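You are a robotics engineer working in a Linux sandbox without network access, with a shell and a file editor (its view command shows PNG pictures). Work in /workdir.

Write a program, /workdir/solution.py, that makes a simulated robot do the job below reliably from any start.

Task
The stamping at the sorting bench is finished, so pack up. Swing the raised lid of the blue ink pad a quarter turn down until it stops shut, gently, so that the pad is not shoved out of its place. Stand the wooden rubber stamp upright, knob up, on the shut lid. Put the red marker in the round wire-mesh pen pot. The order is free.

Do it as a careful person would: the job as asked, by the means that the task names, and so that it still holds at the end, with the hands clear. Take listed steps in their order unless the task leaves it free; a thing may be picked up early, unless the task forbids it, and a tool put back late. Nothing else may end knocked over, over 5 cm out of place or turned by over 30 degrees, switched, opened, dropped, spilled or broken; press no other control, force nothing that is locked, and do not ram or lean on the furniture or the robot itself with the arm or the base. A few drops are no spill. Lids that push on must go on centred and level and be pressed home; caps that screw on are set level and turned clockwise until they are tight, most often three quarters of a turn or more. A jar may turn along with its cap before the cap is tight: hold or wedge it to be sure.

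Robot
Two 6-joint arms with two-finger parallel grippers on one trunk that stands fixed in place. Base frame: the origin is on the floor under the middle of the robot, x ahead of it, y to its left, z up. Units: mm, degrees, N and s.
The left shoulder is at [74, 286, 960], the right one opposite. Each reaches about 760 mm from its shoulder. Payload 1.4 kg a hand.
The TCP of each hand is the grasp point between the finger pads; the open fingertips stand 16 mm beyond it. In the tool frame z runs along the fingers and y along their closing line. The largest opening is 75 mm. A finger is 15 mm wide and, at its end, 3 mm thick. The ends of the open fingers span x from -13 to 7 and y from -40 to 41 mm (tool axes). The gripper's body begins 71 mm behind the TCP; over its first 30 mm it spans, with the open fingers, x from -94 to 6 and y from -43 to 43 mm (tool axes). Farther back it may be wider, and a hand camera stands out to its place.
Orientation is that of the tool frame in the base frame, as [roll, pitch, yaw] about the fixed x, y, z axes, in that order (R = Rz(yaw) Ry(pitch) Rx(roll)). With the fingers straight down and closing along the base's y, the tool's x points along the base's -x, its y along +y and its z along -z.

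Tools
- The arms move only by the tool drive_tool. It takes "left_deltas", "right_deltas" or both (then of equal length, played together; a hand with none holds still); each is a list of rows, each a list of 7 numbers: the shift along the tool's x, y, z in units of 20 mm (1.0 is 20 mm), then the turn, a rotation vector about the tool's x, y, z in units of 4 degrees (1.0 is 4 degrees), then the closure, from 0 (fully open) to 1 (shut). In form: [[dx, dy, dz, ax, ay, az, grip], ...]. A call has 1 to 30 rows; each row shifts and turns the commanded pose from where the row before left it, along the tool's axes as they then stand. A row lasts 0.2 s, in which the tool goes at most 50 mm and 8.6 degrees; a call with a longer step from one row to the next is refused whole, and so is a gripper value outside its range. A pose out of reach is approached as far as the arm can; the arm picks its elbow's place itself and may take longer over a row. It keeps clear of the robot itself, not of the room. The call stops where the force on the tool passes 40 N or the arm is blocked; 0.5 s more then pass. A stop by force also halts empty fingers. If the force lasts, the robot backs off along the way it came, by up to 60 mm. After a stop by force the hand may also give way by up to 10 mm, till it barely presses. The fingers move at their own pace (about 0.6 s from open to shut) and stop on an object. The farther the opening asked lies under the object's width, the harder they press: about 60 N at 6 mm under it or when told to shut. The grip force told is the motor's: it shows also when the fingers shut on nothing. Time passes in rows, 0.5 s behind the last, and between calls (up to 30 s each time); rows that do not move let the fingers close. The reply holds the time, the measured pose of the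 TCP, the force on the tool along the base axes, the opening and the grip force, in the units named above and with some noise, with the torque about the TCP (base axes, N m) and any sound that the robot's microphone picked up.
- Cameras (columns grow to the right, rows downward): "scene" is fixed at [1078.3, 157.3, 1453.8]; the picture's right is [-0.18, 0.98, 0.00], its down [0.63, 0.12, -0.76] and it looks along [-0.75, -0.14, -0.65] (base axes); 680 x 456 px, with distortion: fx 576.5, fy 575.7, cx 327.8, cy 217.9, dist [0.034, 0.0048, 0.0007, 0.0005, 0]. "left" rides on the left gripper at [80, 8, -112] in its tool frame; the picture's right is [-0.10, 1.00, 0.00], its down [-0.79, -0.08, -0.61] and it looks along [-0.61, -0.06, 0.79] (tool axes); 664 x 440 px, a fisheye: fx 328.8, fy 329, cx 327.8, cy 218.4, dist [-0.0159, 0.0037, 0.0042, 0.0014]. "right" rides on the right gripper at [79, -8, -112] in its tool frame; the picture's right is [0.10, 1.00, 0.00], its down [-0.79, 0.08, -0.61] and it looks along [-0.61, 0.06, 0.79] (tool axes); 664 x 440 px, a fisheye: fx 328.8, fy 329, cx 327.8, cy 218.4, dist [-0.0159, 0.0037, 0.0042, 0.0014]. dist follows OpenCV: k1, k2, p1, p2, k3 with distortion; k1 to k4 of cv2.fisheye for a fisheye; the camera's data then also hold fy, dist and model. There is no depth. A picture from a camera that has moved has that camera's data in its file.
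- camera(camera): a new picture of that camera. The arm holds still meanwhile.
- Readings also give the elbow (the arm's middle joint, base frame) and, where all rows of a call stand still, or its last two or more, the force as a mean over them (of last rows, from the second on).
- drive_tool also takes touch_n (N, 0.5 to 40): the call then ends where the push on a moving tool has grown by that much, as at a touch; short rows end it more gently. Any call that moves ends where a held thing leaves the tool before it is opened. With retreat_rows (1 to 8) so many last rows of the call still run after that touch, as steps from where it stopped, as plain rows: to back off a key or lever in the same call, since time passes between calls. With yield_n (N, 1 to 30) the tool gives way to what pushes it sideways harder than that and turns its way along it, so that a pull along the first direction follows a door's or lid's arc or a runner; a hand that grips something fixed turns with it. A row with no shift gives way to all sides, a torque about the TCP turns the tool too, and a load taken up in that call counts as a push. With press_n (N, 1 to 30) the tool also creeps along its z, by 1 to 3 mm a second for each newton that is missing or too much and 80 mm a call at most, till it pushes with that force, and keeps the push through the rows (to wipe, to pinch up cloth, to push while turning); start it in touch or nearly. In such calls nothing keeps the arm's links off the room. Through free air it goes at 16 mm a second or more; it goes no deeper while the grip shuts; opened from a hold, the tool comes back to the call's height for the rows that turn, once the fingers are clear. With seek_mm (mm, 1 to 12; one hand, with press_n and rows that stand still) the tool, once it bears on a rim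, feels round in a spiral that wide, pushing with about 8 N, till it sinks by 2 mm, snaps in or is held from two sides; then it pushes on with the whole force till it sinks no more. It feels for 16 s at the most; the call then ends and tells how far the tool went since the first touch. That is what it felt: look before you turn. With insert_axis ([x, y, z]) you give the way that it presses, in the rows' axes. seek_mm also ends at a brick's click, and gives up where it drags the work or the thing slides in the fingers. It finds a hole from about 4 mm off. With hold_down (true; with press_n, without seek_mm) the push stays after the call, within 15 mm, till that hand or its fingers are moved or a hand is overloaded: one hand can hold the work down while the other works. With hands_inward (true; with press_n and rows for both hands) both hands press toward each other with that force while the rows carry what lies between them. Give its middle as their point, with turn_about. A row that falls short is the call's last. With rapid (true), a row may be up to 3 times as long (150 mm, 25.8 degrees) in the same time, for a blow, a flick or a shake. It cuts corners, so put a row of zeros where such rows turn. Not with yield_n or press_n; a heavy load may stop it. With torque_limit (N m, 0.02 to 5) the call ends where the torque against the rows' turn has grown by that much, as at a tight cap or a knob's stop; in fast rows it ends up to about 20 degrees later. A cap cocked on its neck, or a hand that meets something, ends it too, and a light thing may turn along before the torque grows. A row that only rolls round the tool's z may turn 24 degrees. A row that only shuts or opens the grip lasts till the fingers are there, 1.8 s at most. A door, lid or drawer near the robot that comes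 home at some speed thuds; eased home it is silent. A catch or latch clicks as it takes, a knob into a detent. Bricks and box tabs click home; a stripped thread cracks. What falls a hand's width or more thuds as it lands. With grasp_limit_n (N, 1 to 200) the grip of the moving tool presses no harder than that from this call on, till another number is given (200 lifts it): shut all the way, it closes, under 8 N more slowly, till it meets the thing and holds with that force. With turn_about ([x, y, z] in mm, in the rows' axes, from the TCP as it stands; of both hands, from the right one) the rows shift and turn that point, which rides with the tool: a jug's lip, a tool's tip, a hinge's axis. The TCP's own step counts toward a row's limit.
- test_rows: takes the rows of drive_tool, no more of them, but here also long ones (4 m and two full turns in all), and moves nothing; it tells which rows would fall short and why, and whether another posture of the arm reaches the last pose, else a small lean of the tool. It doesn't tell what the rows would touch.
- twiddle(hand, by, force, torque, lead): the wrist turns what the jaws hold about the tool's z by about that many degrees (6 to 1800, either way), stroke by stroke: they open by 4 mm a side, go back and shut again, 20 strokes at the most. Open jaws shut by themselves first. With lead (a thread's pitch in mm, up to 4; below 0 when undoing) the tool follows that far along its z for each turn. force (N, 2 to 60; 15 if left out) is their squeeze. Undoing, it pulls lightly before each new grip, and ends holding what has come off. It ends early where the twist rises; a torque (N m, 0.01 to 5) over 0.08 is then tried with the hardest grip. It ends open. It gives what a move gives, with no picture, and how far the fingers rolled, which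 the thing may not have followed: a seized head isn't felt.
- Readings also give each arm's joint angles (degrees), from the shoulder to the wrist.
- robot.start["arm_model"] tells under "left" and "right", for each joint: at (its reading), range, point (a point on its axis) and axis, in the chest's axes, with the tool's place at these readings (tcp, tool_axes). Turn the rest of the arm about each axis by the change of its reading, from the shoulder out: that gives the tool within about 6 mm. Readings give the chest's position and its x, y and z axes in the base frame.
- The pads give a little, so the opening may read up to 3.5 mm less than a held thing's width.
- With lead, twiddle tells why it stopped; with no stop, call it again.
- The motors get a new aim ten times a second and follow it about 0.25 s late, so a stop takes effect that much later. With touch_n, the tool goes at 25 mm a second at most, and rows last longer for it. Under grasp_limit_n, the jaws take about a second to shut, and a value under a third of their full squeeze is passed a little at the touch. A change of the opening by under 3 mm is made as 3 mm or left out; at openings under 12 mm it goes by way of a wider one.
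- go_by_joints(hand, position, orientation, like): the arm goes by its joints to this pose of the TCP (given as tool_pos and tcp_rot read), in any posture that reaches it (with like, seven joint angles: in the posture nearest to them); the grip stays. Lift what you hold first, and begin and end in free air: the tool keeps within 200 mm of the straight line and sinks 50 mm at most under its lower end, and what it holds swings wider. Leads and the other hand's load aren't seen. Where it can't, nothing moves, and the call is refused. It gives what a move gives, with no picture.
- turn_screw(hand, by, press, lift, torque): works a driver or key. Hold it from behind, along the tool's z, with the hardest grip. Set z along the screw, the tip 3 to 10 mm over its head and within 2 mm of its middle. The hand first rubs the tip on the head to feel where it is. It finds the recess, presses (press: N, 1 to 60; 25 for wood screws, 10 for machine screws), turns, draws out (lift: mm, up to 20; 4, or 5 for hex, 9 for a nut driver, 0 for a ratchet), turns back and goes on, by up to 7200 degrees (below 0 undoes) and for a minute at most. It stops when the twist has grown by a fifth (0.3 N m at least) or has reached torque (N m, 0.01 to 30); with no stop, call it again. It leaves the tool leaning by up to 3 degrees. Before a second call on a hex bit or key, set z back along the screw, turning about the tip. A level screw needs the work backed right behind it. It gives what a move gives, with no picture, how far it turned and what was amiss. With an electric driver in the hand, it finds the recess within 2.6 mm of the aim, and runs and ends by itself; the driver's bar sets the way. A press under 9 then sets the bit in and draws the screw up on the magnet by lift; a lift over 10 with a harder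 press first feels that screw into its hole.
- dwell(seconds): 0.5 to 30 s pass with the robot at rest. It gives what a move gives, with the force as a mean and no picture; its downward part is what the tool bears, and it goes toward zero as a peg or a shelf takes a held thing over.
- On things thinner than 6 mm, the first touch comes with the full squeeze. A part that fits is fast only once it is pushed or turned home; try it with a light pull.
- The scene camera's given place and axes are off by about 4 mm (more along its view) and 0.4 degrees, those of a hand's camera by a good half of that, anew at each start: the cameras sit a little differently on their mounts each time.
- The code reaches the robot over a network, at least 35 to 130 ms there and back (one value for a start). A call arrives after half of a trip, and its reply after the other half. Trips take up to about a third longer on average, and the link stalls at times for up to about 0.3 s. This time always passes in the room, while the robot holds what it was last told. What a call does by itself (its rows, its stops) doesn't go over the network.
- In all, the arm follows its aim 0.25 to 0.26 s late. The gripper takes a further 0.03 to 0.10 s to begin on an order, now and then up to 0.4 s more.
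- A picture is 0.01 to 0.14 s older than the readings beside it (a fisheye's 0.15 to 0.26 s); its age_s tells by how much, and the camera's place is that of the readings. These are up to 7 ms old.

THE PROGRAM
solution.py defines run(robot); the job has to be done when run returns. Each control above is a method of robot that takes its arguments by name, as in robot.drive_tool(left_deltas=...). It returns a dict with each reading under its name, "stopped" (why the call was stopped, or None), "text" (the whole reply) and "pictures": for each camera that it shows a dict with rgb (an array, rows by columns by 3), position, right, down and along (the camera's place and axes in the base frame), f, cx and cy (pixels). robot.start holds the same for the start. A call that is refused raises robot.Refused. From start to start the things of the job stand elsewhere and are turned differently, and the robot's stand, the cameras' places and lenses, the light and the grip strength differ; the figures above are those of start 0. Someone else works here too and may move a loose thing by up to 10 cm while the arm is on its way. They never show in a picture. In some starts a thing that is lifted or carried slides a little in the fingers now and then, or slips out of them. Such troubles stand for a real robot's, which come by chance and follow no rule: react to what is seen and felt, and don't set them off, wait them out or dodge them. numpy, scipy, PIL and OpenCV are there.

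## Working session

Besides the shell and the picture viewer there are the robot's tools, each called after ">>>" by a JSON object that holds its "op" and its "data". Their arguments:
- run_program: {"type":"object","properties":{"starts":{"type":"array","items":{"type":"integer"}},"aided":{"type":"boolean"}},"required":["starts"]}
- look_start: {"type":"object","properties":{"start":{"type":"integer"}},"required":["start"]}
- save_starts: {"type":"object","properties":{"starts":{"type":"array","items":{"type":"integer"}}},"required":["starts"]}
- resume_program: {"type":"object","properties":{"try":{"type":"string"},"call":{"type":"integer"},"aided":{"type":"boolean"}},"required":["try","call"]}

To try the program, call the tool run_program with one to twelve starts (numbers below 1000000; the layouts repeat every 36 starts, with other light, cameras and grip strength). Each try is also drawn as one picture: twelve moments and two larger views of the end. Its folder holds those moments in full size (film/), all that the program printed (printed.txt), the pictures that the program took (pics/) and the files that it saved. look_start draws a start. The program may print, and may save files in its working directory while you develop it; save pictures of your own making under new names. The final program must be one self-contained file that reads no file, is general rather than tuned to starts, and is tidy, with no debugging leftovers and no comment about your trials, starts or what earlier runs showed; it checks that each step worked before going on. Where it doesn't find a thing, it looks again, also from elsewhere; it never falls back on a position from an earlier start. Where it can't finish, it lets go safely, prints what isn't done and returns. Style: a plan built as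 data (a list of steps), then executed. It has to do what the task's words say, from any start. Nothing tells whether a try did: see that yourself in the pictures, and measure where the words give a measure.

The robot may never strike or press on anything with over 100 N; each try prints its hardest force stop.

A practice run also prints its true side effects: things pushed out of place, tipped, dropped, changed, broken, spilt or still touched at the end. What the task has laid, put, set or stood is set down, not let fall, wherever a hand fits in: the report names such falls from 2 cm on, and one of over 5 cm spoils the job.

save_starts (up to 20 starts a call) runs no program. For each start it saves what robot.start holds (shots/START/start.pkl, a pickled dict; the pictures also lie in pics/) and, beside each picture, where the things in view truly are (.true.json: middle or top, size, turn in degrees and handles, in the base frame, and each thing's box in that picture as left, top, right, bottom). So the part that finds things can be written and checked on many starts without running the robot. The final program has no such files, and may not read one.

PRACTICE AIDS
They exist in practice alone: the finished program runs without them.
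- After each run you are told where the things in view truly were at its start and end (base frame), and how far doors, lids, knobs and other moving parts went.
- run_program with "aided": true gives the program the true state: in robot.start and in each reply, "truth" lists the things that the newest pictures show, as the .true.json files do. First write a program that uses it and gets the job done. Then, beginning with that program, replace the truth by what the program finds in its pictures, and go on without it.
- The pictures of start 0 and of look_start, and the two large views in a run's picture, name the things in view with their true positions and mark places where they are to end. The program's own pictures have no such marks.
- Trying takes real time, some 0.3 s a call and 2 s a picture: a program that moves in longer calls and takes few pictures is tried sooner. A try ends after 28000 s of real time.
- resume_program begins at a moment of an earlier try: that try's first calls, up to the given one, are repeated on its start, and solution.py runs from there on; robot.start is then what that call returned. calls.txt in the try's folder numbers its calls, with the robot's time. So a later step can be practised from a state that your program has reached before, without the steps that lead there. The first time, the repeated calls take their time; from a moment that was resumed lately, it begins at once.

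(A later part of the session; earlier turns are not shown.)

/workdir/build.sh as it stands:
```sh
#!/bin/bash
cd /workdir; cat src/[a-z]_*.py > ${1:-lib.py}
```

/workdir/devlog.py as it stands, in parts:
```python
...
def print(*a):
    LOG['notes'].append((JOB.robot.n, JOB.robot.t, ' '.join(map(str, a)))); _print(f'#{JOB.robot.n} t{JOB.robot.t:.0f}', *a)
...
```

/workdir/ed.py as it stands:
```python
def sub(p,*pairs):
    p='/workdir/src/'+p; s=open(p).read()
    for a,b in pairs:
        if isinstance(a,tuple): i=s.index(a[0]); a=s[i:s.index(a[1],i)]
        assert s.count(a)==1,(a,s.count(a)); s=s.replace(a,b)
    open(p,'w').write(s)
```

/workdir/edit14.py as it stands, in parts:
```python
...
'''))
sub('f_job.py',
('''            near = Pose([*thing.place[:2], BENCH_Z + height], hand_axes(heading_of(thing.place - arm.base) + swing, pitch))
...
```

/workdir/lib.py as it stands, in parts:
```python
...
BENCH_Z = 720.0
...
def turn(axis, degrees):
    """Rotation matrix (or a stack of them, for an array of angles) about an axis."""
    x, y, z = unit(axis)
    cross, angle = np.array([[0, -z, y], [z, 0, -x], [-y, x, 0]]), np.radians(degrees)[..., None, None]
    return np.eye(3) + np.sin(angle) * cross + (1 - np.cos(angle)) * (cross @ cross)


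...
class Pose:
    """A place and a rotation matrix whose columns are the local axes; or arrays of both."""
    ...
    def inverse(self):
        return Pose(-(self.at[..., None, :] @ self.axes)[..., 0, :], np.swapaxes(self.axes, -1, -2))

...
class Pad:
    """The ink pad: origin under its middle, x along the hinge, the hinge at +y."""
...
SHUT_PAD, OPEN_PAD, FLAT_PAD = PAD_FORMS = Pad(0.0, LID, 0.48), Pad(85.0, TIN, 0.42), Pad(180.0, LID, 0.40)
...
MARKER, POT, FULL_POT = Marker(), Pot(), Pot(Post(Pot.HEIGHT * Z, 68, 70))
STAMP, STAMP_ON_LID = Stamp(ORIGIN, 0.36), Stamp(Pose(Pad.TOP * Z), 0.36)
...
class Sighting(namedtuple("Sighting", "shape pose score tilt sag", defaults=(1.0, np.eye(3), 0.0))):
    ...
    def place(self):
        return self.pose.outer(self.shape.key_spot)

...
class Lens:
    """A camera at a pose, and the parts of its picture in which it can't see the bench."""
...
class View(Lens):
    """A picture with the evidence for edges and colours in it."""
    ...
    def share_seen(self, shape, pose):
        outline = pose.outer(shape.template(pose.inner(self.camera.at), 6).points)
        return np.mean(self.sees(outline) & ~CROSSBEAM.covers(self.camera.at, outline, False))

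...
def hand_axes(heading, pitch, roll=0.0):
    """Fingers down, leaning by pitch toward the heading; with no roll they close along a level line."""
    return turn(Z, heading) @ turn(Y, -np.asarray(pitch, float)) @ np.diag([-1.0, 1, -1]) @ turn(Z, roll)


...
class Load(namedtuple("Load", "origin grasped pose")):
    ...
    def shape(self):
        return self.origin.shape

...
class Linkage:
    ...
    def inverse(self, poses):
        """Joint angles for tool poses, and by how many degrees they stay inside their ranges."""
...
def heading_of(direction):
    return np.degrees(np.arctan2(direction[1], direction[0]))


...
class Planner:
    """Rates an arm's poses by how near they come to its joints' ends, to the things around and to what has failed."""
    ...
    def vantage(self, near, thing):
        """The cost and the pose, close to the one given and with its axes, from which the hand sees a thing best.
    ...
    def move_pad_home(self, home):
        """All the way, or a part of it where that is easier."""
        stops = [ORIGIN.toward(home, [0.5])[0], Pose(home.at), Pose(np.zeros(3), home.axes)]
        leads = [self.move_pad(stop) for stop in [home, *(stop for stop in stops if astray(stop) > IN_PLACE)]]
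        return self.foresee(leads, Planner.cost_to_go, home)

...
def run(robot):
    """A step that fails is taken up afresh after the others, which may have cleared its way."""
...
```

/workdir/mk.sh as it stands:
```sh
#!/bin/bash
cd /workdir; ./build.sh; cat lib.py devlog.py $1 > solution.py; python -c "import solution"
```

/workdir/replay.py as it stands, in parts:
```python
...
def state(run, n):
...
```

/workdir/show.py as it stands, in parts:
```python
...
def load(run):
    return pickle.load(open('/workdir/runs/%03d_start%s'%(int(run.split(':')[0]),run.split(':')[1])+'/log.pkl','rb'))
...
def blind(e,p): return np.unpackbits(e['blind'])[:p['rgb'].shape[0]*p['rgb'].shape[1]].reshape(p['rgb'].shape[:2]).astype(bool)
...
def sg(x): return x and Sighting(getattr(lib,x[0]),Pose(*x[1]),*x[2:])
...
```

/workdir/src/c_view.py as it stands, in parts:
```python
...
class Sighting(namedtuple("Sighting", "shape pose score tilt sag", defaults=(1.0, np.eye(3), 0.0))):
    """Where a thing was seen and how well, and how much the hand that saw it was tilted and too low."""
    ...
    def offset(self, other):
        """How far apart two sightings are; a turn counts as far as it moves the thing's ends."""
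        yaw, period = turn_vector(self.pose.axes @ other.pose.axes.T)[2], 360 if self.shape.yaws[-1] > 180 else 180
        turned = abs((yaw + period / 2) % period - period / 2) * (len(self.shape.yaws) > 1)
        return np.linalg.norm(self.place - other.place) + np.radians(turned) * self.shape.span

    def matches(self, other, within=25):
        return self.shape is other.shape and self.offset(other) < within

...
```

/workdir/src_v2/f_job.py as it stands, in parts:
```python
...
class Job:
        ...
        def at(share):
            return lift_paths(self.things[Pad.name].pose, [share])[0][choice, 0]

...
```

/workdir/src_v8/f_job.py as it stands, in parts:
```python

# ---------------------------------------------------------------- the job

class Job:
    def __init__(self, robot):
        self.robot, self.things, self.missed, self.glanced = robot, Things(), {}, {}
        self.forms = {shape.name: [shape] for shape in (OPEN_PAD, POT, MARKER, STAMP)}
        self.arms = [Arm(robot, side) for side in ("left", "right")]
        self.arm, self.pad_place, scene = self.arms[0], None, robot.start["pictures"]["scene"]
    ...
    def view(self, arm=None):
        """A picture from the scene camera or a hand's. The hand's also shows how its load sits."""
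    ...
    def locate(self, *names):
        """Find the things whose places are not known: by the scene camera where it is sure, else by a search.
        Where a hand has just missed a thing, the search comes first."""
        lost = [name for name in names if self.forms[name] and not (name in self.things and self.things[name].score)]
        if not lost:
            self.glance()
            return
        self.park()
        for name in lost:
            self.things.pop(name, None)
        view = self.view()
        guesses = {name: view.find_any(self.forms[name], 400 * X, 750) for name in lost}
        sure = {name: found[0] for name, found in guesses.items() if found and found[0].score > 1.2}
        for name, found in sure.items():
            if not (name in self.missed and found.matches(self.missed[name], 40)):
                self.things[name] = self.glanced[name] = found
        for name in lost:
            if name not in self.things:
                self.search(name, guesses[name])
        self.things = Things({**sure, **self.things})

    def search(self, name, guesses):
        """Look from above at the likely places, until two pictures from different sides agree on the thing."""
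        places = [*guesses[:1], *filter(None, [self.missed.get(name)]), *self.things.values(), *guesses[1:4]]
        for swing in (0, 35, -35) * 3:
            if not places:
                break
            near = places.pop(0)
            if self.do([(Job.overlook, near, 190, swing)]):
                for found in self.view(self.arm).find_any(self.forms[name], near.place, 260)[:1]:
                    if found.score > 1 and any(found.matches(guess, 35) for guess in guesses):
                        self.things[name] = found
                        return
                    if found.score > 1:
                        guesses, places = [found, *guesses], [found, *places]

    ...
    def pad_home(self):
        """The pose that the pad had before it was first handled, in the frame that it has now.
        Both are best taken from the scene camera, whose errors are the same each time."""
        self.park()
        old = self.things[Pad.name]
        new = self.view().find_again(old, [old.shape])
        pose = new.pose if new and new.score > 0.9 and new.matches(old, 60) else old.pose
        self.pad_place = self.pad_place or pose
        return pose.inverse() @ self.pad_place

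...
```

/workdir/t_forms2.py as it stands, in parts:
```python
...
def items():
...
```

View /workdir/v/s.png

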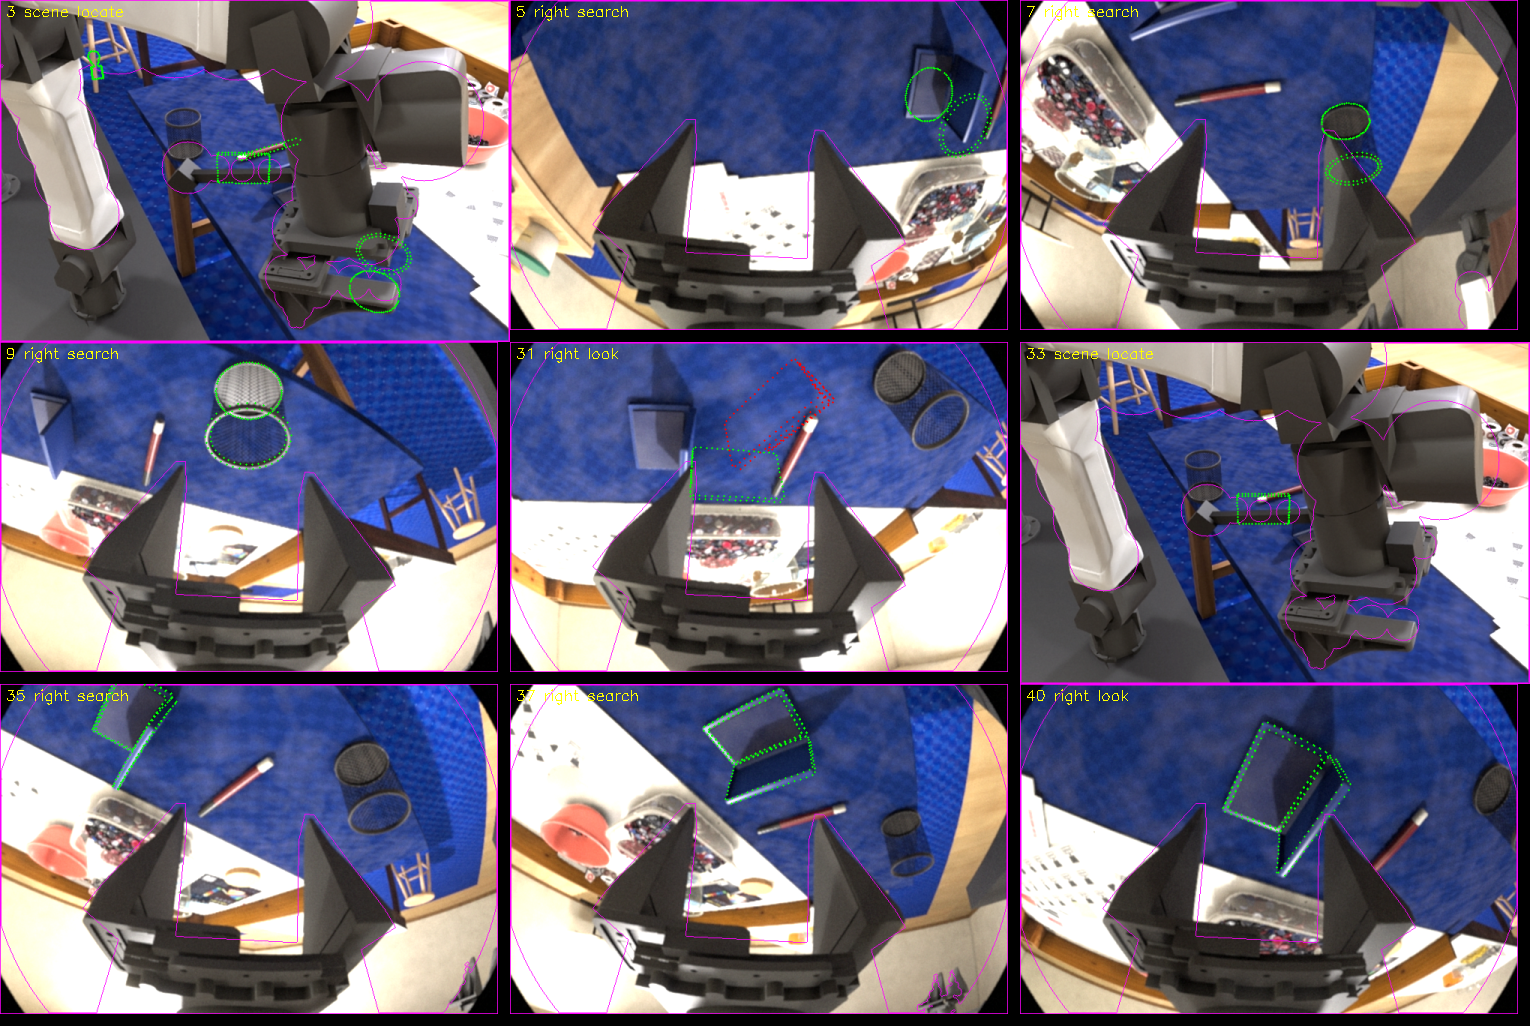

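```bash
cd /workdir; export OMP_NUM_THREADS=1 OPENBLAS_NUM_THREADS=1; cat src/c_view.py; grep -n "home\|parked" src/d_arm.py
```

```text
# ---------------------------------------------------------------- finding things in a picture

class Sighting(namedtuple("Sighting", "shape pose score tilt sag", defaults=(1.0, np.eye(3), 0.0))):
    """Where a thing was seen and how well, and how much the hand that saw it was tilted and too low."""

    @property
    def place(self):
        return self.pose.outer(self.shape.key_spot)

    def offset(self, other):
        """How far apart two sightings are; a turn counts as far as it moves the thing's ends."""
        yaw, period = turn_vector(self.pose.axes @ other.pose.axes.T)[2], 360 if self.shape.yaws[-1] > 180 else 180
        turned = abs((yaw + period / 2) % period - period / 2) * (len(self.shape.yaws) > 1)
        return np.linalg.norm(self.place - other.place) + np.radians(turned) * self.shape.span

    def matches(self, other, within=25):
        return self.shape is other.shape and self.offset(other) < within

    def turned_like(self, other):
        """A thing that looks the same after a half turn is taken to face the way it did before."""
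        flip = self.shape.yaws[-1] < 180 and self.pose.axes[:, 0] @ other.pose.axes[:, 0] < 0
        return self._replace(pose=self.pose @ Pose(np.zeros(3), turn(Z, 180 * flip)))

    def is_part_of(self, flat):
        """Half of a pad that lies flat open may pass for a shut one, or for one whose lid stands on the same hinge."""
        hinge, own_hinge = (pad.pose.outer(Pad.HALF_WIDTH * Y) for pad in (flat, self))
        if self.shape is OPEN_PAD:
            return np.linalg.norm(own_hinge - hinge) < 40 and self.score < 1.15 * flat.score
        return self.shape is SHUT_PAD and np.linalg.norm(self.place - hinge) < 70

    def overlaps(self, other):
        middles = other.pose.inner(self.pose.outer(self.shape.balls[:, :3]))
        return other.shape.solids[0].distance(middles).min() <= 0


def best_first(sightings):
    return sorted(sightings, key=lambda sighting: -sighting.score)


def camera_pose(picture):
    axes = np.column_stack([picture["right"], picture["down"], picture["along"]])
    return Pose(picture["position"], Rotation.from_matrix(axes).as_matrix())


def colour_maps(rgb):
    """How much each pixel looks like each of the COLOURS."""
    r, g, b = cv2.split(cv2.GaussianBlur(rgb, (0, 0), 0.8))
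    warm, light = (r - b) / (r + b + 10), (r + g + b) / 3
    redness = (r - g) / (r + g + 10)
    cloth = abs(warm + 0.42) <= max(0.2, np.percentile(abs(warm + 0.42), 2))
    blueness, glow = warm / np.median(warm[cloth]), np.log2((light + 1) / np.median(light[cloth] + 1))
    tin, red = ramp(-warm, -0.1, 0.0), ramp(redness, 0.08, 0.2) * ramp((g - b) / (r + 10), 0.2, 0.1)
    brown = ramp(warm, 0.05, 0.15) * ramp(redness, -0.03, 0.01) * ramp(redness, 0.36, 0.26)
    lid, glare = ramp(blueness, 0.03, 0.15) * ramp(glow + 0.8 * blueness, 0.85, 1.1), ramp(b, 225, 245)
    return [brown * ramp(g - b, 0, 6) * ramp(r, 45, 75),
            red * ramp(warm, 0.03, 0.14),
            red,
            ramp(light, 60, 110) * ramp(abs(warm), 0.25, 0.15),
            ramp(abs(warm), 0.26, 0.14) * ramp(light, 150, 115) * ramp(redness, 0.2, 0.1),
            tin,
            tin * (0.3 + 0.7 * ramp(blueness, 0.75, 0.55) * ramp(glow + 1.5 * blueness, 1.5, 1.2)),
            tin * np.maximum(0.3 + 0.7 * lid, 0.7 * glare),
            np.full_like(light, 0.65),
            ramp(-warm, 0.04, 0.14)]


def edge_maps(rgb, cloth):
    """For each direction, how much each pixel lies on a straight edge, measured against the cloth's own mottle."""
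    smooth = cv2.GaussianBlur(np.sqrt(rgb + 10), (0, 0), 0.7)
    gx, gy = cv2.Scharr(smooth, -1, 1, 0), cv2.Scharr(smooth, -1, 0, 1)
    mottle = np.vstack([gx[cloth], gy[cloth]]) if cloth.sum() > 2000 else gx.reshape(-1, 3)
    size = np.linalg.norm(mottle, axis=1)
    mottle = mottle[size <= np.percentile(size, 85)]
    spread = mottle.T @ mottle / len(mottle)
    whiten = np.linalg.inv(np.linalg.cholesky(spread + (0.03 * np.trace(spread) + 1e-6) * np.eye(3))).astype(np.float32)
    gx, gy = gx @ whiten.T, gy @ whiten.T
    v, u = np.mgrid[-6:7, -6:7]
    maps = []
    for angle in np.arange(EDGE_BINS) * np.pi / EDGE_BINS:
        c, s = float(np.cos(angle)), float(np.sin(angle))
        line = np.exp(-(u * c + v * s) ** 2 / 18 - (v * c - u * s) ** 2 / 0.4).astype(np.float32)
        line /= line.sum()
        across = np.square(cv2.filter2D(gy * c - gx * s, -1, line)) @ np.ones(3, np.float32)
        along = cv2.filter2D(np.square(gx * c + gy * s) @ np.ones(3, np.float32), -1, line)
        maps.append(across / (cv2.dilate(across, np.ones((3, 3))) + 2 * along + 6))
    return maps


class Lens:
    """A camera at a pose, and the parts of its picture in which it can't see the bench."""

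    def __init__(self, picture, camera):
        self.picture, self.camera = picture, camera
        self.blind = np.ones(picture["rgb"].shape[:2], bool)
        self.blind[2:-2, 2:-2] = False
        if picture["model"] == "fisheye":
            v, u = np.indices(self.blind.shape)
            self.blind |= np.hypot(u - picture["cx"], v - picture["cy"]) > 1.04 * picture["f"]

    def project(self, points):
        p = self.picture
        x, y, z = np.moveaxis(self.camera.inner(points).astype(np.float32), -1, 0)
        k = [float(value) for value in p["dist"]]
        if p["model"] == "fisheye":
            radius = np.sqrt(x * x + y * y) + 1e-6
            angle = np.arctan2(radius, z)
            s = angle * angle
            scale = angle * (1 + s * (k[0] + s * (k[1] + s * (k[2] + s * k[3])))) / radius
            x, y = x * scale, y * scale
        else:
            z = np.maximum(z, 1)
            x, y = np.clip(x / z, -2, 2), np.clip(y / z, -2, 2)
            s = x * x + y * y
            scale = 1 + s * (k[0] + s * (k[1] + s * k[4]))
            x, y = (x * scale + 2 * k[2] * x * y + k[3] * (s + 2 * x * x),
                    y * scale + 2 * k[3] * x * y + k[2] * (s + 2 * y * y))
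        return p["cx"] + p["f"] * x, p["cy"] + p["fy"] * y

    def pixels(self, points):
        u, v = self.project(points)
        height, width = self.blind.shape
        return np.clip(v + 0.5, 0, height - 1).astype(int), np.clip(u + 0.5, 0, width - 1).astype(int)

    def pixels_per_mm(self, point):
        return self.picture["f"] / np.linalg.norm(point - self.camera.at)

    def sees(self, points):
        return ~self.blind[self.pixels(points)]

    def hull_mask(self, points):
        corners = cv2.convexHull(np.column_stack(self.project(points)).astype(np.int32))
        return cv2.fillConvexPoly(np.zeros(self.blind.shape, np.uint8), corners, 1) > 0

    def hide_hulls(self, hulls):
        for points in hulls:
            self.blind |= self.hull_mask(points)

    def hide_balls(self, balls):
        mask = np.zeros(self.blind.shape, np.uint8)
        for ball, u, v in zip(balls, *self.project(balls[:, :3])):
            if self.camera.inner(ball[:3])[2] > ball[3]:
                cv2.circle(mask, (int(u), int(v)), int(ball[3] * self.pixels_per_mm(ball[:3])), 1, -1)
        self.blind |= mask > 0

    def white_balance(self, grey_part, tint):
        """Gains for red, green and blue that give a grey part of the robot the tint it has in ordinary light."""
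        pixels = self.picture["rgb"][self.hull_mask(grey_part) & ~self.blind]
        gains = tint / pixels[np.argsort(pixels.sum(1))[len(pixels) * 3 // 10:len(pixels) * 9 // 10]].mean(0)
        return gains / gains.min()


class View(Lens):
    """A picture with the evidence for edges and colours in it."""
    UNSEEN, NO_EVIDENCE = np.array([0.2] * EDGE_BINS + [0.8] * len(COLOURS)), 0.2 * 0.8 ** 2

    def __init__(self, picture):
        super().__init__(picture, camera_pose(picture))
        self.tcp, self.likeliest = None, np.zeros(6)
        rgb = np.asarray(picture["rgb"], np.float32)
        colours = colour_maps(rgb)
        self.maps = np.stack(edge_maps(rgb, colours[-1] > 0.9) + colours)

    def mount(self, arm):
        """Put the camera where the hand is believed to be. Fits will lean back a little toward the plain reading."""
        self.camera, self.tcp = arm.pose @ arm.camera, arm.pose.at
        self.likeliest = 0.35 * np.array([0, 0, 0, *turn_vector(arm.tilt)[:2], -arm.sag])

    def held_still(self):
        """The same picture, for fits that take the camera's pose as it stands."""
        view = copy(self)
        view.tcp, view.likeliest = None, np.zeros(6)
        return view

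    def evidence(self, reach):
        """The maps with each edge spread over so many pixels to either side, and neutral where the camera is blind."""
        maps, reach = self.maps.copy(), round(reach)
        maps[:, self.blind] = self.UNSEEN[:, None]
        for edges in maps[:EDGE_BINS * (reach > 0)]:
            disc = cv2.getStructuringElement(cv2.MORPH_ELLIPSE, (2 * reach + 1,) * 2)
            edges[:] = cv2.GaussianBlur(cv2.dilate(edges, disc), (0, 0), reach / 2)
        return maps

    def share_seen(self, shape, pose):
        outline = pose.outer(shape.template(pose.inner(self.camera.at), 6).points)
        return np.mean(self.sees(outline) & ~CROSSBEAM.covers(self.camera.at, outline, False))

    def area(self, colour, outline):
        """About how many square millimetres of a colour show within an outline."""
        return self.maps[colour][self.hull_mask(outline) & ~self.blind].sum() / self.pixels_per_mm(outline.mean(0)) ** 2

    def scorer(self, shape, pose, step, maps):
        """A function that rates poses near this one: the mean edge evidence, scaled down where colours are amiss."""
        template = shape.template(pose.inner(self.camera.at), step)
        u0, v0 = self.project(pose.outer(template.points))
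        u1, v1 = self.project(pose.outer(template.points + template.tangents))
        bins = np.rint(np.arctan2(v1 - v0, u1 - u0) * EDGE_BINS / np.pi).astype(int) % EDGE_BINS
        weights = np.hypot(u1 - u0, v1 - v0)
        points, layers = np.vstack([template.points, template.spots]), np.concatenate([bins, template.colours])

        def rate(poses):
            values = maps[(layers, *self.pixels(poses.outer(points)))]
            return values[:, :len(bins)] @ weights / (weights.sum() + 1e-6) * values[:, len(bins):].mean(1) ** 2

        return rate

    def candidates(self, shape, middle, radius, count):
        """The best few distinct (x, y, yaw) on a coarse grid, for the thing at rest."""
        line = np.arange(-radius, radius + 1, 5.0)
        spots = np.stack(np.meshgrid(middle[0] + line, middle[1] + line, [BENCH_Z]), -1).reshape(-1, 3)
        key = self.pixels(spots + shape.rest.outer(shape.key_spot))
        coloured = cv2.dilate(self.maps[shape.key_colour] * ~self.blind, np.ones((5, 5)))[key] > 0.5
        distances = np.hypot(*(spots - middle)[:, :2].T)
        near = distances < np.where(self.blind[key], 60, 20)
        spots = spots[(coloured | near) & (distances <= radius) & on_near_bench(spots)]
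        if not len(spots):
            return []
        scale = self.pixels_per_mm(np.median(spots, axis=0))
        maps = self.evidence(3 * scale)
        tiles = np.floor(spots[:, :2] * scale / (0.25 * self.picture["f"])) @ [1, 1000]
        scores = np.zeros((len(spots), len(shape.yaws)))
        for tile, (i, yaw) in product(np.unique(tiles), enumerate(shape.yaws)):
            poses = Pose(spots[tiles == tile], turn(Z, yaw)) @ shape.rest
            scores[tiles == tile, i] = self.scorer(shape, Pose(poses.at.mean(0), poses.axes[0]), 12, maps)(poses)
        best = []
        while len(best) < count and scores.max() > 0.05:
            i, j = np.unravel_index(scores.argmax(), scores.shape)
            best.append((*spots[i, :2], shape.yaws[j]))
            alike = np.cos(np.radians(shape.yaws - shape.yaws[j])) > 0.9
            scores[np.ix_(np.linalg.norm(spots - spots[i], axis=1) < 11, alike)] = 0
        return best

    def fit(self, shape, poses_of, spread, doubt, reaches, likeliest=0.0):
        """Climb to the best parameters by the cross-entropy method; doubt is each one's prior deviation.
        The score is 0 for no evidence at all, and 1 for a fair match of the part that is in sight."""
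        random = np.random.default_rng(0)
        mean, root = np.zeros(len(spread)), np.diag(spread)
        for maps in reaches:
            rate = self.scorer(shape, poses_of(mean[None])[0], 3.5, maps)
            for _ in range(6):
                tries = mean + random.normal(size=(90, len(mean))) @ root
                unlikely = 0.006 * np.square((tries - likeliest) / doubt).sum(1)
                elite = tries[np.argsort(rate(poses_of(tries)) - unlikely)[-14:]]
                root = np.linalg.cholesky(0.5 * root.T @ root + 0.5 * (elite - mean).T @ (elite - mean) / len(elite)).T
                mean = elite.mean(0)
        poses = poses_of(mean[None])
        share = max(self.share_seen(shape, poses[0]), 0.65)
        return mean, float(rate(poses)[0] - self.NO_EVIDENCE) / (shape.fair - self.NO_EVIDENCE) / share

    def refine(self, shape, x, y, yaw, reaches):
        """Fit the thing at rest. A hand's camera is not quite where it is read, so fit its tilt and height too."""
        eye, pivot = self.camera.at, shape.rest.outer(shape.key_spot)[2] * Z
        tcp, loose = (eye, 0.05) if self.tcp is None else (self.tcp, 1.0)

        def frames(p):
            tilt = Rotation.from_rotvec(p[:, 3:5] @ [X, Y], degrees=True).as_matrix()
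            up, sight = tilt[:, :, 2], np.array([x, y, BENCH_Z]) + pivot + p[:, :2] @ [X, Y] - eye
            depth = (up @ (tcp - eye) - (tcp[2] - BENCH_Z - pivot[2] - p[:, 5])) / np.sum(up * sight, axis=1)
            return tilt, Pose(eye + depth[:, None] * sight - tilt @ pivot, tilt @ turn(Z, yaw + p[:, 2])) @ shape.rest

        best, score = self.fit(shape, lambda p: frames(p)[1], [3, 3, 4, 2 * loose, 2 * loose, 3 * loose],
                               [99, 99, 99, 3 * loose, 3 * loose, 5 * loose], reaches, self.likeliest)
        tilt, pose = (item[0] for item in frames(best[None]))
        if shape is FLAT_PAD and score > 0.5:
            lying, standing = (self.edge_evidence(LidSides(form), pose, 1.0) for form in (FLAT_PAD, OPEN_PAD))
            score *= 0.4 + 0.6 * ramp(lying - standing, -0.05, 0.12)
        levelled = Pose(tcp + (pose.at - tcp) @ tilt - best[5] * Z, tilt.T @ pose.axes)
        return Sighting(shape, levelled, score, tilt.T, best[5])

    def find(self, shape, middle, radius, *guesses):
        """Sightings of the thing within a radius of a place, the best first."""
        candidates = [*guesses, *self.candidates(shape, np.array(middle, float), radius, 6 if radius < 200 else 9)]
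        if not candidates:
            return []
        scale = self.pixels_per_mm(np.array([*candidates[0][:2], BENCH_Z]))
        reaches = [self.evidence(mm * scale) for mm in (2.5, 1.0, 0)]
        found = [self.refine(shape, *candidate, reaches) for candidate in candidates]
        return best_first(new for new in found if np.hypot(*(new.place - middle)[:2]) < radius + 50)

    def find_any(self, shapes, middle, radius, *guesses):
        """The same for any of several forms. A lid that stands may also lean forward."""
        found = [new for shape in shapes for new in self.find(shape, middle, radius, *guesses)]
        if OPEN_PAD in shapes and all(new.score < 1.2 for new in found):
            found += [new._replace(shape=OPEN_PAD) for new in self.find(LEANING_PAD, middle, radius, *guesses)]
        flats = [new for new in found if new.shape is FLAT_PAD and new.score > 1]
        return best_first(new for new in found if not any(new.is_part_of(flat) for flat in flats))

    def find_again(self, old, shapes):
        """The best sighting near an earlier one, or None. It takes less to believe that the thing has stayed."""
        guess = (*old.place[:2], turn_vector(old.pose.axes @ old.shape.rest.axes.T)[2])
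        found = [new.turned_like(old) for new in self.find_any(shapes, old.place, 130, guess)]
        found = [new for new in found if new.score > (0.35 if new.matches(old) else 1)]
        merits = [new.score + 0.3 if new.offset(old) < 25 else new.score * self.share_seen(new.shape, new.pose)
                  for new in found]
        return found[np.argmax(merits)] if found else None

    def edge_evidence(self, shape, pose, within):
        """How well a thing's edges show within so many mm, whatever glare does to its colours."""
        maps = self.evidence(min(within * self.pixels_per_mm(pose.outer(shape.key_spot)), 14))
        maps[EDGE_BINS:] = 1
        return self.scorer(shape, pose, 3.5, maps)(pose[None])[0]

    def find_held_marker(self, hand, grasped):
        """The marker stays in the plane between the fingers, where each of a fan of sight lines
        meets its white end, its red barrel or neither. That tells its pose even when it points at the camera.
        Red that also shows beside that plane belongs to the background."""
        eye, bearings = hand.inner(self.camera.at), np.arange(-56, -1, 0.25)
        fan = eye * [1, 0, 1] + 175 * turn(Y, bearings) @ Z + np.outer(range(-36, 37, 2), Y)[:, None]
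        whites, reds = (self.maps[colour][self.pixels(hand.outer(fan))] for colour in (WHITE, SHADED_RED))
        beside = cv2.blur(np.array([reds[:9].max(0), reds[-9:].max(0)]), (15, 1)).max(0)
        white, red = whites[14:-14].max(0), np.minimum(reds[14:-14].max(0), 1 - 0.8 * beside)
        swing, slide, shift = grid(np.arange(-135, 136, 1.5), range(-24, 25, 3), np.arange(-4.5, 5, 1.5))
        pivot, along = grasped.outer(grasped.inner(10 * Z)[2] * Z), grasped.axes[:, 2]
        slips = np.outer(slide, along) + np.outer(shift, np.cross(Y, along))
        poses = Pose(pivot, turn(Y, swing)) @ grasped.shifted(slips - pivot)
        ends = np.array([0, *Marker.BARREL, Marker.LENGTH])
        flank = (Marker.RADIUS - 0.5) * np.cross(Y, poses.axes[..., 2])
        edges = poses.outer(np.outer(ends, Z))[:, :, None] + np.stack([flank, -flank], 1)[:, None]
        x, _, z = np.moveaxis(edges - eye, -1, 0)
        corners = np.degrees(np.arctan2(x, z))
        corners = np.concatenate([corners[:, :-1], corners[:, 1:]], -1)
        met = (corners.min(-1, keepdims=True) < bearings) & (bearings < corners.max(-1, keepdims=True))
        level = poses.inverse().outer(eye)[:, 2:]
        nearest = np.where(met, abs(level - np.clip(level, ends[:-1], ends[1:]))[..., None], np.inf).argmin(1)
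        evidence = (met[:, 0] & (nearest == 0)) @ (1.3 * white - 1) + (nearest == 1) @ (1.6 * red - 0.6)
        return poses[np.argmax(evidence - abs(swing) / 12 - np.square(slide / 6) - np.square(shift / 2.5))]

    def find_held(self, shape, hand, grasped):
        """The pose in the hand of a thing that may have slid or swung between the fingers since it was grasped."""
        if shape is MARKER:
            return self.find_held_marker(hand, grasped)
        reaches = [self.evidence(reach) for reach in (9, 3, 0)]
        for maps in reaches:
            maps[CLOTH] = 1
        doubt = np.array([4, 2, 5, 2, 10, 2])

        def slipped(p):
            return Pose(p[:, :3], Rotation.from_rotvec(p[:, 3:], degrees=True).as_matrix()) @ grasped

        unmoved = self.fit(shape, lambda p: hand @ slipped(p), np.ones(6), np.full(6, 2), reaches[1:])[1]
        fits = [self.fit(shape, lambda p: hand @ slipped(p), doubt * scale, doubt, reaches) for scale in (0.5, 1, 2)]
        score, best = max(((score - 0.04 * np.square(p / doubt).sum(), p) for p, score in fits), key=lambda fit: fit[0])
        return slipped(best[None])[0] if score > max(unmoved + 0.25, 0.9) else grasped


def on_near_bench(points):
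    sideways = abs(points[..., 1]) - 300
    return (np.hypot(points[..., 0] - 60, sideways) < 760) & (points[..., 0] > -50)
134:        self.home = Pose([*(self.base + 270 * turn(Z, outward) @ X)[:2], 1020], hand_axes(outward, 15))
148:    def parked(self):
149:        return np.linalg.norm(self.pose.at - self.home.at) < 45
```

```bash
cd /workdir; ls runs/093_start3007/pics | head -5; cat runs/093_start3007/pics/$(ls runs/093_start3007/pics | grep scene.json | head -1); cat > t_tmp.py <<'E'
import glob, json, numpy as np, os, re
seen = {}
for d in sorted(glob.glob('runs/*_start*')):
    k = int(d.split('start')[1])
    fs = sorted(glob.glob(d + '/pics/*scene*.json'))
    if fs and k not in seen:
        j = json.load(open(fs[0]))
        seen[k] = (d, j)
for d in glob.glob('shots/*'):
    k = int(d.split('/')[1]); fs = [f for f in sorted(glob.glob(d + '/pics/*scene*.json')) if 'true' not in f]
    if fs and k not in seen: seen[k] = (d, json.load(open(fs[0])))
print(len(seen))
rows = []
for k, (d, j) in seen.items():
    p = np.array(j.get('position', [np.nan]*3)); rows.append((round(np.degrees(np.arctan2(p[1] + 100, p[0] - 450))), k, k % 36, p.round().tolist(), d))
rows.sort()
a = np.array([r[0] for r in rows]); print(np.histogram(a, bins=range(-180, 181, 20)))
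for r in rows:
    if abs(r[0]) > 95: print(r)
E
python t_tmp.py
```

```text
000_left.json
000_left.png
000_right.json
000_right.png
000_scene.json
{"position": [50.6, -737.4, 1369.9], "right": [0.8885, -0.4589, 0.0], "down": [-0.2737, -0.5299, -0.8027], "along": [0.3684, 0.7132, -0.5964], "f": 633.3, "cx": 327.8, "cy": 217.9, "fy": 632.5, "dist": [0.034, 0.0048, 0.0007, 0.0005, 0], "model": "radial", "age_s": 0.024}286
(array([ 1,  3,  3,  1, 11, 13, 13, 26, 22, 55, 58, 42, 20, 11,  7,  0,  0,
        0]), array([-180, -160, -140, -120, -100,  -80,  -60,  -40,  -20,    0,   20,
         40,   60,   80,  100,  120,  140,  160,  180]))
(-161, 2144, 20, [-704.0, -504.0, 1677.0], 'runs/090_start2144')
(-155, 2036, 20, [-266.0, -434.0, 1631.0], 'shots/2036')
(-153, 2108, 20, [-230.0, -448.0, 1652.0], 'runs/087_start2108')
(-153, 3008, 20, [-399.0, -537.0, 1949.0], 'runs/093_start3008')
(-136, 2072, 20, [-145.0, -672.0, 1576.0], 'runs/075_start2072')
(-125, 2035, 19, [25.0, -713.0, 1388.0], 'shots/2035')
(-122, 3007, 19, [51.0, -737.0, 1370.0], 'runs/093_start3007')
(-117, 39, 3, [243.0, -506.0, 1403.0], 'runs/066_start39')
(-99, 20, 20, [332.0, -875.0, 1502.0], 'runs/011_start20')
(-96, 42, 6, [393.0, -688.0, 1311.0], 'runs/044_start42')
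(97, 70, 34, [370.0, 559.0, 1458.0], 'runs/056_start70')
(100, 2028, 12, [343.0, 498.0, 1510.0], 'shots/2028')
(101, 3, 3, [298.0, 676.0, 1432.0], 'runs/009_start3')
(102, 2050, 34, [296.0, 651.0, 1336.0], 'shots/2050')
(103, 3021, 33, [296.0, 553.0, 1395.0], 'runs/093_start3021')
(105, 2000, 20, [306.0, 426.0, 1642.0], 'runs/074_start2000')
(106, 2016, 0, [204.0, 773.0, 1338.0], 'shots/2016')
(108, 2021, 5, [195.0, 683.0, 1308.0], 'shots/2021')
```

```bash
cd /workdir; export OMP_NUM_THREADS=1 OPENBLAS_NUM_THREADS=1; python show.py 093:3007 finds 42 62 | cut -c1-150 | head -24; sed -n 1,40p show.py; cat > t_tmp.py <<'E'
from show import *
import glob
rows = []
for d in sorted(glob.glob('runs/*_start*/log.pkl')):
    r = d.split('/')[1]; run = r.replace('_start', ':')
    if int(run[:3]) < 66: continue
    L = load(run)
    V = L['views']
    if not V or not V[0].get('truth'): continue
    first = V[0]
    ns = sum(1 for e in V if 'search' in e['where'])
    T = {t['name']: t for t in first['truth']} if isinstance(first['truth'], list) else None
    out = []
    for f in first['finds']:
        if f['kind'] != 'find_any' or not f['new']: continue
        s = sg(f['new'])
        p = dict(first['picture']); p['rgb'] = cv2.imdecode(p['rgb'], 1)
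        lens = Lens(p, Pose(*first['camera'])); lens.blind = np.unpackbits(first['blind'])[:lens.blind.size].reshape(lens.blind.shape) > 0
        share = View.share_seen(lens, s.shape, s.pose)
        t = T.get(s.shape.name)
        err = np.linalg.norm(np.array(t.get('middle', t.get('top'))[:2]) - s.place[:2]) if t else np.nan
        rows.append((run, s.shape.name, s.score, share, err, ns))
import pickle; pickle.dump(rows, open('v/rows.pkl', 'wb'))
print(len(rows))
for r in rows:
    if not (r[2] > 1.2 and r[3] > 0.85 and r[4] < 40): print(r[0], r[1], *np.round(r[2:], 2))
E
python t_tmp.py | tail -70
```

```text
42 scene do/locate any None share None -> ('STAMP', [258, 651, 740], 0.27, 'tilt', 0.0, 'sag', 0.0) off None {'STAMP': 0.27} 
44 left locate/search any None share None -> ('STAMP', [248, 540, 740], 0.83, 'tilt', 3.2, 'sag', 1.2) off None {'STAMP': 0.83} 
46 left locate/search any None share None -> ('STAMP', [349, -319, 740], 2.5, 'tilt', 3.8, 'sag', -4.1) off None {'STAMP': 2.5} 
48 left locate/search any None share None -> ('STAMP', [344, -334, 740], 2.75, 'tilt', 2.8, 'sag', 7.6) off None {'STAMP': 2.75} 
53 scene look/glance any None share None -> ('MARKER', [521, 57, 727], 2.05, 'tilt', 0.1, 'sag', 0.0) off None {'MARKER': 2.05} 
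53 scene look/glance again MARKER share 0.96 -> ('MARKER', [521, 57, 727], 2.05, 'tilt', 0.1, 'sag', 0.0) off 2 {} 
53 scene look/glance any None share None -> ('POT', [347, 147, 722], 2.54, 'tilt', 0.0, 'sag', 0.1) off None {'POT': 2.54} 
53 scene look/glance again POT share 0.74 -> ('POT', [347, 147, 722], 2.54, 'tilt', 0.0, 'sag', 0.1) off 10 {} 
53 scene look/glance any None share None -> ('STAMP', [353, -313, 740], 2.46, 'tilt', 0.1, 'sag', 0.0) off None {'STAMP': 2.46} 
53 scene look/glance again STAMP share 1.0 -> ('STAMP', [353, -313, 740], 2.46, 'tilt', 0.1, 'sag', 0.0) off 24 {} 
54 right shut_lid/look any None share None -> ('OPEN_PAD', [504, -137, 728], 1.92, 'tilt', 0.5, 'sag', 0.3) off None {'SHUT_PAD': 0.49, 'OPEN_PAD': 1.
54 right shut_lid/look again OPEN_PAD share 1.0 -> ('OPEN_PAD', [504, -137, 728], 1.92, 'tilt', 0.5, 'sag', 0.3) off 8 {} 
56 scene confirm/glance any None share None -> ('MARKER', [523, 58, 727], 2.04, 'tilt', 0.1, 'sag', 0.1) off None {'MARKER': 2.04} 
56 scene confirm/glance again MARKER share 0.79 -> ('MARKER', [523, 58, 727], 2.04, 'tilt', 0.1, 'sag', 0.1) off 1 {} 
56 scene confirm/glance any None share None -> ('POT', [347, 148, 722], 1.57, 'tilt', 0.0, 'sag', 0.0) off None {'POT': 1.57} 
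56 scene confirm/glance again POT share 0.38 -> ('POT', [347, 148, 722], 1.57, 'tilt', 0.0, 'sag', 0.0) off 10 {} 
56 scene confirm/glance any None share None -> ('STAMP', [352, -313, 740], 2.45, 'tilt', 0.0, 'sag', 0.0) off None {'STAMP': 2.45} 
56 scene confirm/glance again STAMP share 1.0 -> ('STAMP', [352, -313, 740], 2.45, 'tilt', 0.0, 'sag', 0.0) off 23 {} 
57 right shut_lid/confirm any None share None -> ('OPEN_PAD', [503, -138, 728], 1.92, 'tilt', 0.6, 'sag', -0.9) off None {'OPEN_PAD': 1.92} 
57 right shut_lid/confirm again OPEN_PAD share 0.98 -> ('OPEN_PAD', [503, -138, 728], 1.92, 'tilt', 0.6, 'sag', -0.9) off 2 {} 
60 scene confirm/glance any None share None -> ('MARKER', [521, 58, 727], 1.94, 'tilt', 0.0, 'sag', -0.1) off None {'MARKER': 1.94} 
60 scene confirm/glance again MARKER share 0.96 -> ('MARKER', [521, 58, 727], 1.94, 'tilt', 0.0, 'sag', -0.1) off 3 {} 
60 scene confirm/glance any None share None -> ('POT', [346, 146, 722], 2.42, 'tilt', 0.0, 'sag', 0.0) off None {'POT': 2.42} 
60 scene confirm/glance again POT share 0.6 -> ('POT', [346, 146, 722], 2.42, 'tilt', 0.0, 'sag', 0.0) off 9 {} 
"""show.py RUN:START moves [from to] | views [n,...] [scale] | finds"""
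from dev import *
import glob, lib
def load(run):
    return pickle.load(open('/workdir/runs/%03d_start%s'%(int(run.split(':')[0]),run.split(':')[1])+'/log.pkl','rb'))
def pic(e):
    p=dict(e['picture']); p['rgb']=cv2.imdecode(p['rgb'],1); return p
def blind(e,p): return np.unpackbits(e['blind'])[:p['rgb'].shape[0]*p['rgb'].shape[1]].reshape(p['rgb'].shape[:2]).astype(bool)
def mkview(e,mask=True):
    p=pic(e); v=View(p)
    if 'camera' in e: v.camera=Pose(*e['camera']); v.likeliest=e['likeliest']
    v.tcp=e['tcp']
    if mask: v.blind=blind(e,p)
    return v
def sg(x): return x and Sighting(getattr(lib,x[0]),Pose(*x[1]),*x[2:])
def seen_pose(tcp,s):
    """pose in the frame of the view's (uncorrected) camera"""
    if tcp is None: return s.pose
    return Pose(tcp+s.tilt.T@(s.pose.at+s.sag*Z-tcp),s.tilt.T@s.pose.axes)
def render(e,gain=1.3,marks=True):
    p=pic(e); im=np.clip(p['rgb'][:,:,::-1]*gain,0,255).astype(np.uint8).copy()
    if not marks: return im
    cs,_=cv2.findContours(blind(e,p).astype(np.uint8),cv2.RETR_LIST,cv2.CHAIN_APPROX_NONE); cv2.drawContours(im,cs,-1,(255,0,255),1)
    def dots(v,sh,pose,col):
        t=sh.template(pose.inner(v.camera.at),3.5)
        for a,b in zip(*v.project(pose.outer(t.points))): cv2.circle(im,(int(round(a)),int(round(b))),1,col,-1)
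    for f in e['finds']:
        v=Lens(p,Pose(*f['camera']))
        if f['new']: s=sg(f['new']); dots(v,s.shape,seen_pose(f['tcp'],s),(0,255,0))
        elif f['old']: s=sg(f['old']); dots(v,s.shape,s.pose,(0,0,255))
    for side,a in e['arms'].items():
        if a['load']: dots(Lens(p,Pose(*e['camera'])),getattr(lib,a['load'][0]),Pose(*a['pose'])@Pose(*a['load'][1]),(0,255,255))
    return im
def tr(e): return {t['name']:t for t in e['truth'] or []} if not isinstance(e['truth'],dict) else e['truth']
np.set_printoptions(legacy="1.25")
if __name__=='__main__':
    L=load(sys.argv[1])
    if sys.argv[2]=='moves':
        lo,hi=(map(int,sys.argv[3:5]) if len(sys.argv)>3 else (0,9999))
        for m in L['moves']:Traceback (most recent call last):
  File "/workdir/t_tmp.py", line 21, in <module>
    err = np.linalg.norm(np.array(t.get('middle', t.get('top'))[:2]) - s.place[:2]) if t else np.nan
                                  ~~~~~~~~~~~~~~~~~~~~~~~~~~~~~^^^^
TypeError: 'NoneType' object is not subscriptable
```

```bash
cd /workdir; export OMP_NUM_THREADS=1 OPENBLAS_NUM_THREADS=1; cat hist.py | head -20; python - <<'E'
from show import *
L = load('093:3007'); print(L['views'][0]['truth'][:2])
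E
```

```text
from show import *
L=load(sys.argv[1]); lo,hi=map(int,sys.argv[2:4]); names=sys.argv[4].split(',')
for e in L['views']:
    if lo<=e['n']<=hi:
        T=tr(e); print(e['n'],round(e['t'],1),e['cam'],(e['where'] or [''])[-1],[(t['centre'],t.get('yaw',t.get('now')),t.get('tilt','')) for n in names for k,t in T.items() if k.endswith(n)])
[{'name': 'ink pad lid', 'centre': [500.0, -94.0, 764.0], 'handles': [[500.0, -100.0, 800.0]], 'moves': 'turns', 'axis': [-1.0, 0.0, 0.0], 'pivot': [500.0, -97.0, 728.0], 'now': 85.0, 'shut_open': [0.0, 180.0]}, {'name': 'rubber stamp', 'centre': [351.0, -317.0, 759.0], 'size': [62.0, 32.0, 78.0], 'yaw': 153.0, 'tilt': 0, 'foot_top_z': [720.0, 798.0], 'handles': [[351.0, -317.0, 781.0]]}]
```

```bash
cd /workdir; export OMP_NUM_THREADS=1 OPENBLAS_NUM_THREADS=1; sed -i "s/t.get('middle', t.get('top'))/t['centre']/" t_tmp.py; python t_tmp.py | tail -70
```

```text
472
066:37 ink pad 1.12 1.0 1.92 1.0
066:41 pen pot 2.06 0.79 4.08 0.0
066:77 pen pot 1.94 0.8 8.54 0.0
074:1007 ink pad 0.84 1.0 4.8 1.0
074:1014 ink pad 1.04 1.0 4.09 1.0
074:2000 ink pad 0.84 1.0 6.48 1.0
074:2000 rubber stamp 1.75 0.67 11.61 1.0
074:2010 ink pad 0.86 1.0 3.23 2.0
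074:2029 rubber stamp 0.51 0.91 754.95 7.0
074:2030 pen pot 0.95 1.0 22.66 1.0
074:2031 rubber stamp 0.76 1.0 5.75 1.0
074:2055 rubber stamp 0.57 1.0 5.23 1.0
075:2003 rubber stamp 1.13 1.0 7.53 1.0
075:2005 ink pad 1.15 1.0 4.15 1.0
075:2065 rubber stamp 0.54 0.51 753.01 25.0
075:2072 pen pot 1.29 0.3 5.38 0.0
076:13 rubber stamp 0.87 1.0 3.35 1.0
076:7 ink pad 1.08 1.0 8.9 1.0
086:28 ink pad 0.94 1.0 3.59 0.0
087:2101 rubber stamp 0.88 0.95 282.71 3.0
087:2108 pen pot 0.7 0.79 11.62 1.0
087:2108 red marker 2.1 0.83 5.81 1.0
087:2110 ink pad 1.03 1.0 3.34 1.0
088:2003 rubber stamp 1.13 1.0 7.53 1.0
088:2113 ink pad 1.06 1.0 2.67 1.0
088:2116 ink pad 1.05 1.0 7.94 1.0
088:2118 ink pad 0.86 1.0 1.68 3.0
089:2119 ink pad 1.16 1.0 5.73 1.0
089:2126 ink pad 1.09 1.0 19.19 1.0
089:2130 ink pad 1.01 1.0 2.75 1.0
090:2131 ink pad 1.05 1.0 15.89 1.0
090:2132 ink pad 1.1 1.0 8.38 1.0
090:2135 pen pot 0.86 1.0 9.28 1.0
090:2137 rubber stamp 0.19 1.0 369.06 3.0
090:2144 ink pad 0.93 0.62 8.96 1.0
092:102 ink pad 1.07 1.0 1.56 1.0
092:109 ink pad 1.13 1.0 5.87 1.0
093:3001 rubber stamp 0.85 1.0 6.77 1.0
093:3006 ink pad 1.11 1.0 13.23 1.0
093:3007 ink pad 1.23 0.62 157.45 16.0
093:3007 pen pot 0.2 0.45 541.31 16.0
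093:3007 red marker 1.77 0.75 8.89 16.0
093:3007 rubber stamp 0.48 0.46 970.92 16.0
093:3008 ink pad 1.1 0.94 5.47 2.0
093:3008 pen pot 1.18 0.9 8.44 2.0
093:3008 red marker 1.24 0.54 14.11 2.0
093:3010 ink pad 1.06 1.0 3.69 1.0
```

```bash
cd /workdir; export OMP_NUM_THREADS=1 OPENBLAS_NUM_THREADS=1; rm -rf src_v9; cp -r src src_v9; python - <<'E'
from ed import sub
sub('c_view.py',
("""    def area(self, colour, outline):""",
"""    def merit(self, sighting):
        \"\"\"A sighting counts for less where part of the thing is out of sight.\"\"\"
        return sighting.score * self.share_seen(sighting.shape, sighting.pose)

    def area(self, colour, outline):"""),
("""        merits = [new.score + 0.3 if new.offset(old) < 25 else new.score * self.share_seen(new.shape, new.pose)
                  for new in found]
""", """        merits = [new.score + 0.3 if new.offset(old) < 25 else self.merit(new) for new in found]
"""))
sub('f_job.py',
("if found and found[0].score > 1.2}", "if found and view.merit(found[0]) > 1.2}"),
("""        \"\"\"Look from above at the likely places, until two pictures from different sides agree on the thing.\"\"\"
        places = [*guesses[:1], *filter(None, [self.missed.get(name)]), *self.things.values(), *guesses[1:4]]
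        for swing in (0, 35, -35) * 3:
""",
"""        \"\"\"Look from above at the likely places, then all along the bench,
        until two pictures from different sides agree on the thing.\"\"\"
        shape = self.forms[name][0]
        sweep = [Sighting(shape, Pose(spot) @ shape.rest) for spot in SWEEP]
        places = [*guesses[:1], *filter(None, [self.missed.get(name)]), *self.things.values(), *sweep, *guesses[1:4]]
        for swing in (0, 35, -35) * 5:
"""),
("""        pose = new.pose if new and new.score > 0.9 and new.matches(old, 60) else old.pose
        self.pad_place = self.pad_place or pose
""",
"""        if new and new.score > 0.9 and new.matches(old, 60):
            self.things[Pad.name] = new
        pose = self.things[Pad.name].pose
        self.pad_place = self.pad_place or pose
"""),
("""# ---------------------------------------------------------------- the job

""", """# ---------------------------------------------------------------- the job

# Spots on an arc round the robot, from over which the hands see all the bench that they can reach.
SWEEP = 480 * turn(Z, [0, -35, 35, -70, 70]) @ X + BENCH_Z * Z


"""))
E
./build.sh; cat > t_tmp.py <<'E'
from replay import *
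L = load('093:3002')
job = state('093:3002', 90)
f = lambda n: [x for e in L['views'] if e['n']==n for x in e['finds'] if x['kind']=='find_again'][-1]['new']
place = Pose(*f(28)[1]); job.things[Pad.name] = sg(f(90)); now = job.things[Pad.name].pose
home = now.inverse() @ place
for arm in job.arms:
    r = Planner(arm, job.things).move_pad_home(home)
    print(r[0], len(r) > 1 and r[3].pose.at)
print(SWEEP)
job = state('093:3007', 2)
for spot in SWEEP:
  for shape in (STAMP, MARKER, POT, OPEN_PAD):
    for swing in (0, 35, -35):
        thing = Sighting(shape, Pose(spot) @ shape.rest); plans = []
        for arm, pitch in product(job.arms, (0, 20, 40)):
            axes = hand_axes(heading_of(thing.place - arm.base) + swing, pitch)
            cost, pose = Planner(arm, job.things).vantage(Pose([*thing.place[:2], BENCH_Z + 190], axes), thing)
            plans.append((round(cost + pitch / 30, 1), arm.side, pose.at.round().tolist()))
        if shape is STAMP or min(plans)[0] > 10: print(spot.round(), shape.name, swing, min(plans))
E
python t_tmp.py
```

```text
inf False
64.68717695272915 [21.39561534 -2.60910822  0.        ]
[[ 480.            0.          720.        ]
 [ 393.19298126 -275.31668945  720.        ]
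 [ 393.19298126  275.31668945  720.        ]
 [ 164.1696688  -451.05245798  720.        ]
 [ 164.1696688   451.05245798  720.        ]]
[480.   0. 720.] rubber stamp 0 (2.2, 'left', [380.0, 80.0, 910.0])
[480.   0. 720.] rubber stamp 35 (2.2, 'right', [420.0, -120.0, 910.0])
[480.   0. 720.] rubber stamp -35 (2.2, 'left', [420.0, 120.0, 910.0])
[ 393. -275.  720.] rubber stamp 0 (0.8, 'right', [393.0, -275.0, 910.0])
[ 393. -275.  720.] rubber stamp 35 (0.8, 'right', [393.0, -275.0, 910.0])
[ 393. -275.  720.] rubber stamp -35 (0.8, 'right', [393.0, -275.0, 910.0])
[393. 275. 720.] rubber stamp 0 (0.8, 'left', [393.0, 275.0, 910.0])
[393. 275. 720.] rubber stamp 35 (0.8, 'left', [393.0, 275.0, 910.0])
[393. 275. 720.] rubber stamp -35 (0.8, 'left', [393.0, 275.0, 910.0])
[ 164. -451.  720.] rubber stamp 0 (1.0, 'right', [164.0, -491.0, 910.0])
[ 164. -451.  720.] rubber stamp 35 (0.7, 'right', [164.0, -451.0, 910.0])
[ 164. -451.  720.] rubber stamp -35 (1.9, 'right', [264.0, -491.0, 910.0])
[164. 451. 720.] rubber stamp 0 (1.0, 'left', [164.0, 491.0, 910.0])
[164. 451. 720.] rubber stamp 35 (1.9, 'left', [284.0, 431.0, 910.0])
[164. 451. 720.] rubber stamp -35 (0.7, 'left', [164.0, 451.0, 910.0])
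```

```bash
cd /workdir; ./mk.sh && echo ok; sed -n 17,24p runs/093_start3002/calls.txt | cut -c1-120
```

```text
ok
17 49.5 s drive_tool
18 49.6 s camera
19 51.0 s camera
20 59.1 s drive_tool
21 63.2 s drive_tool
22 63.2 s camera
23 91.7 s drive_tool
24 91.7 s camera
```

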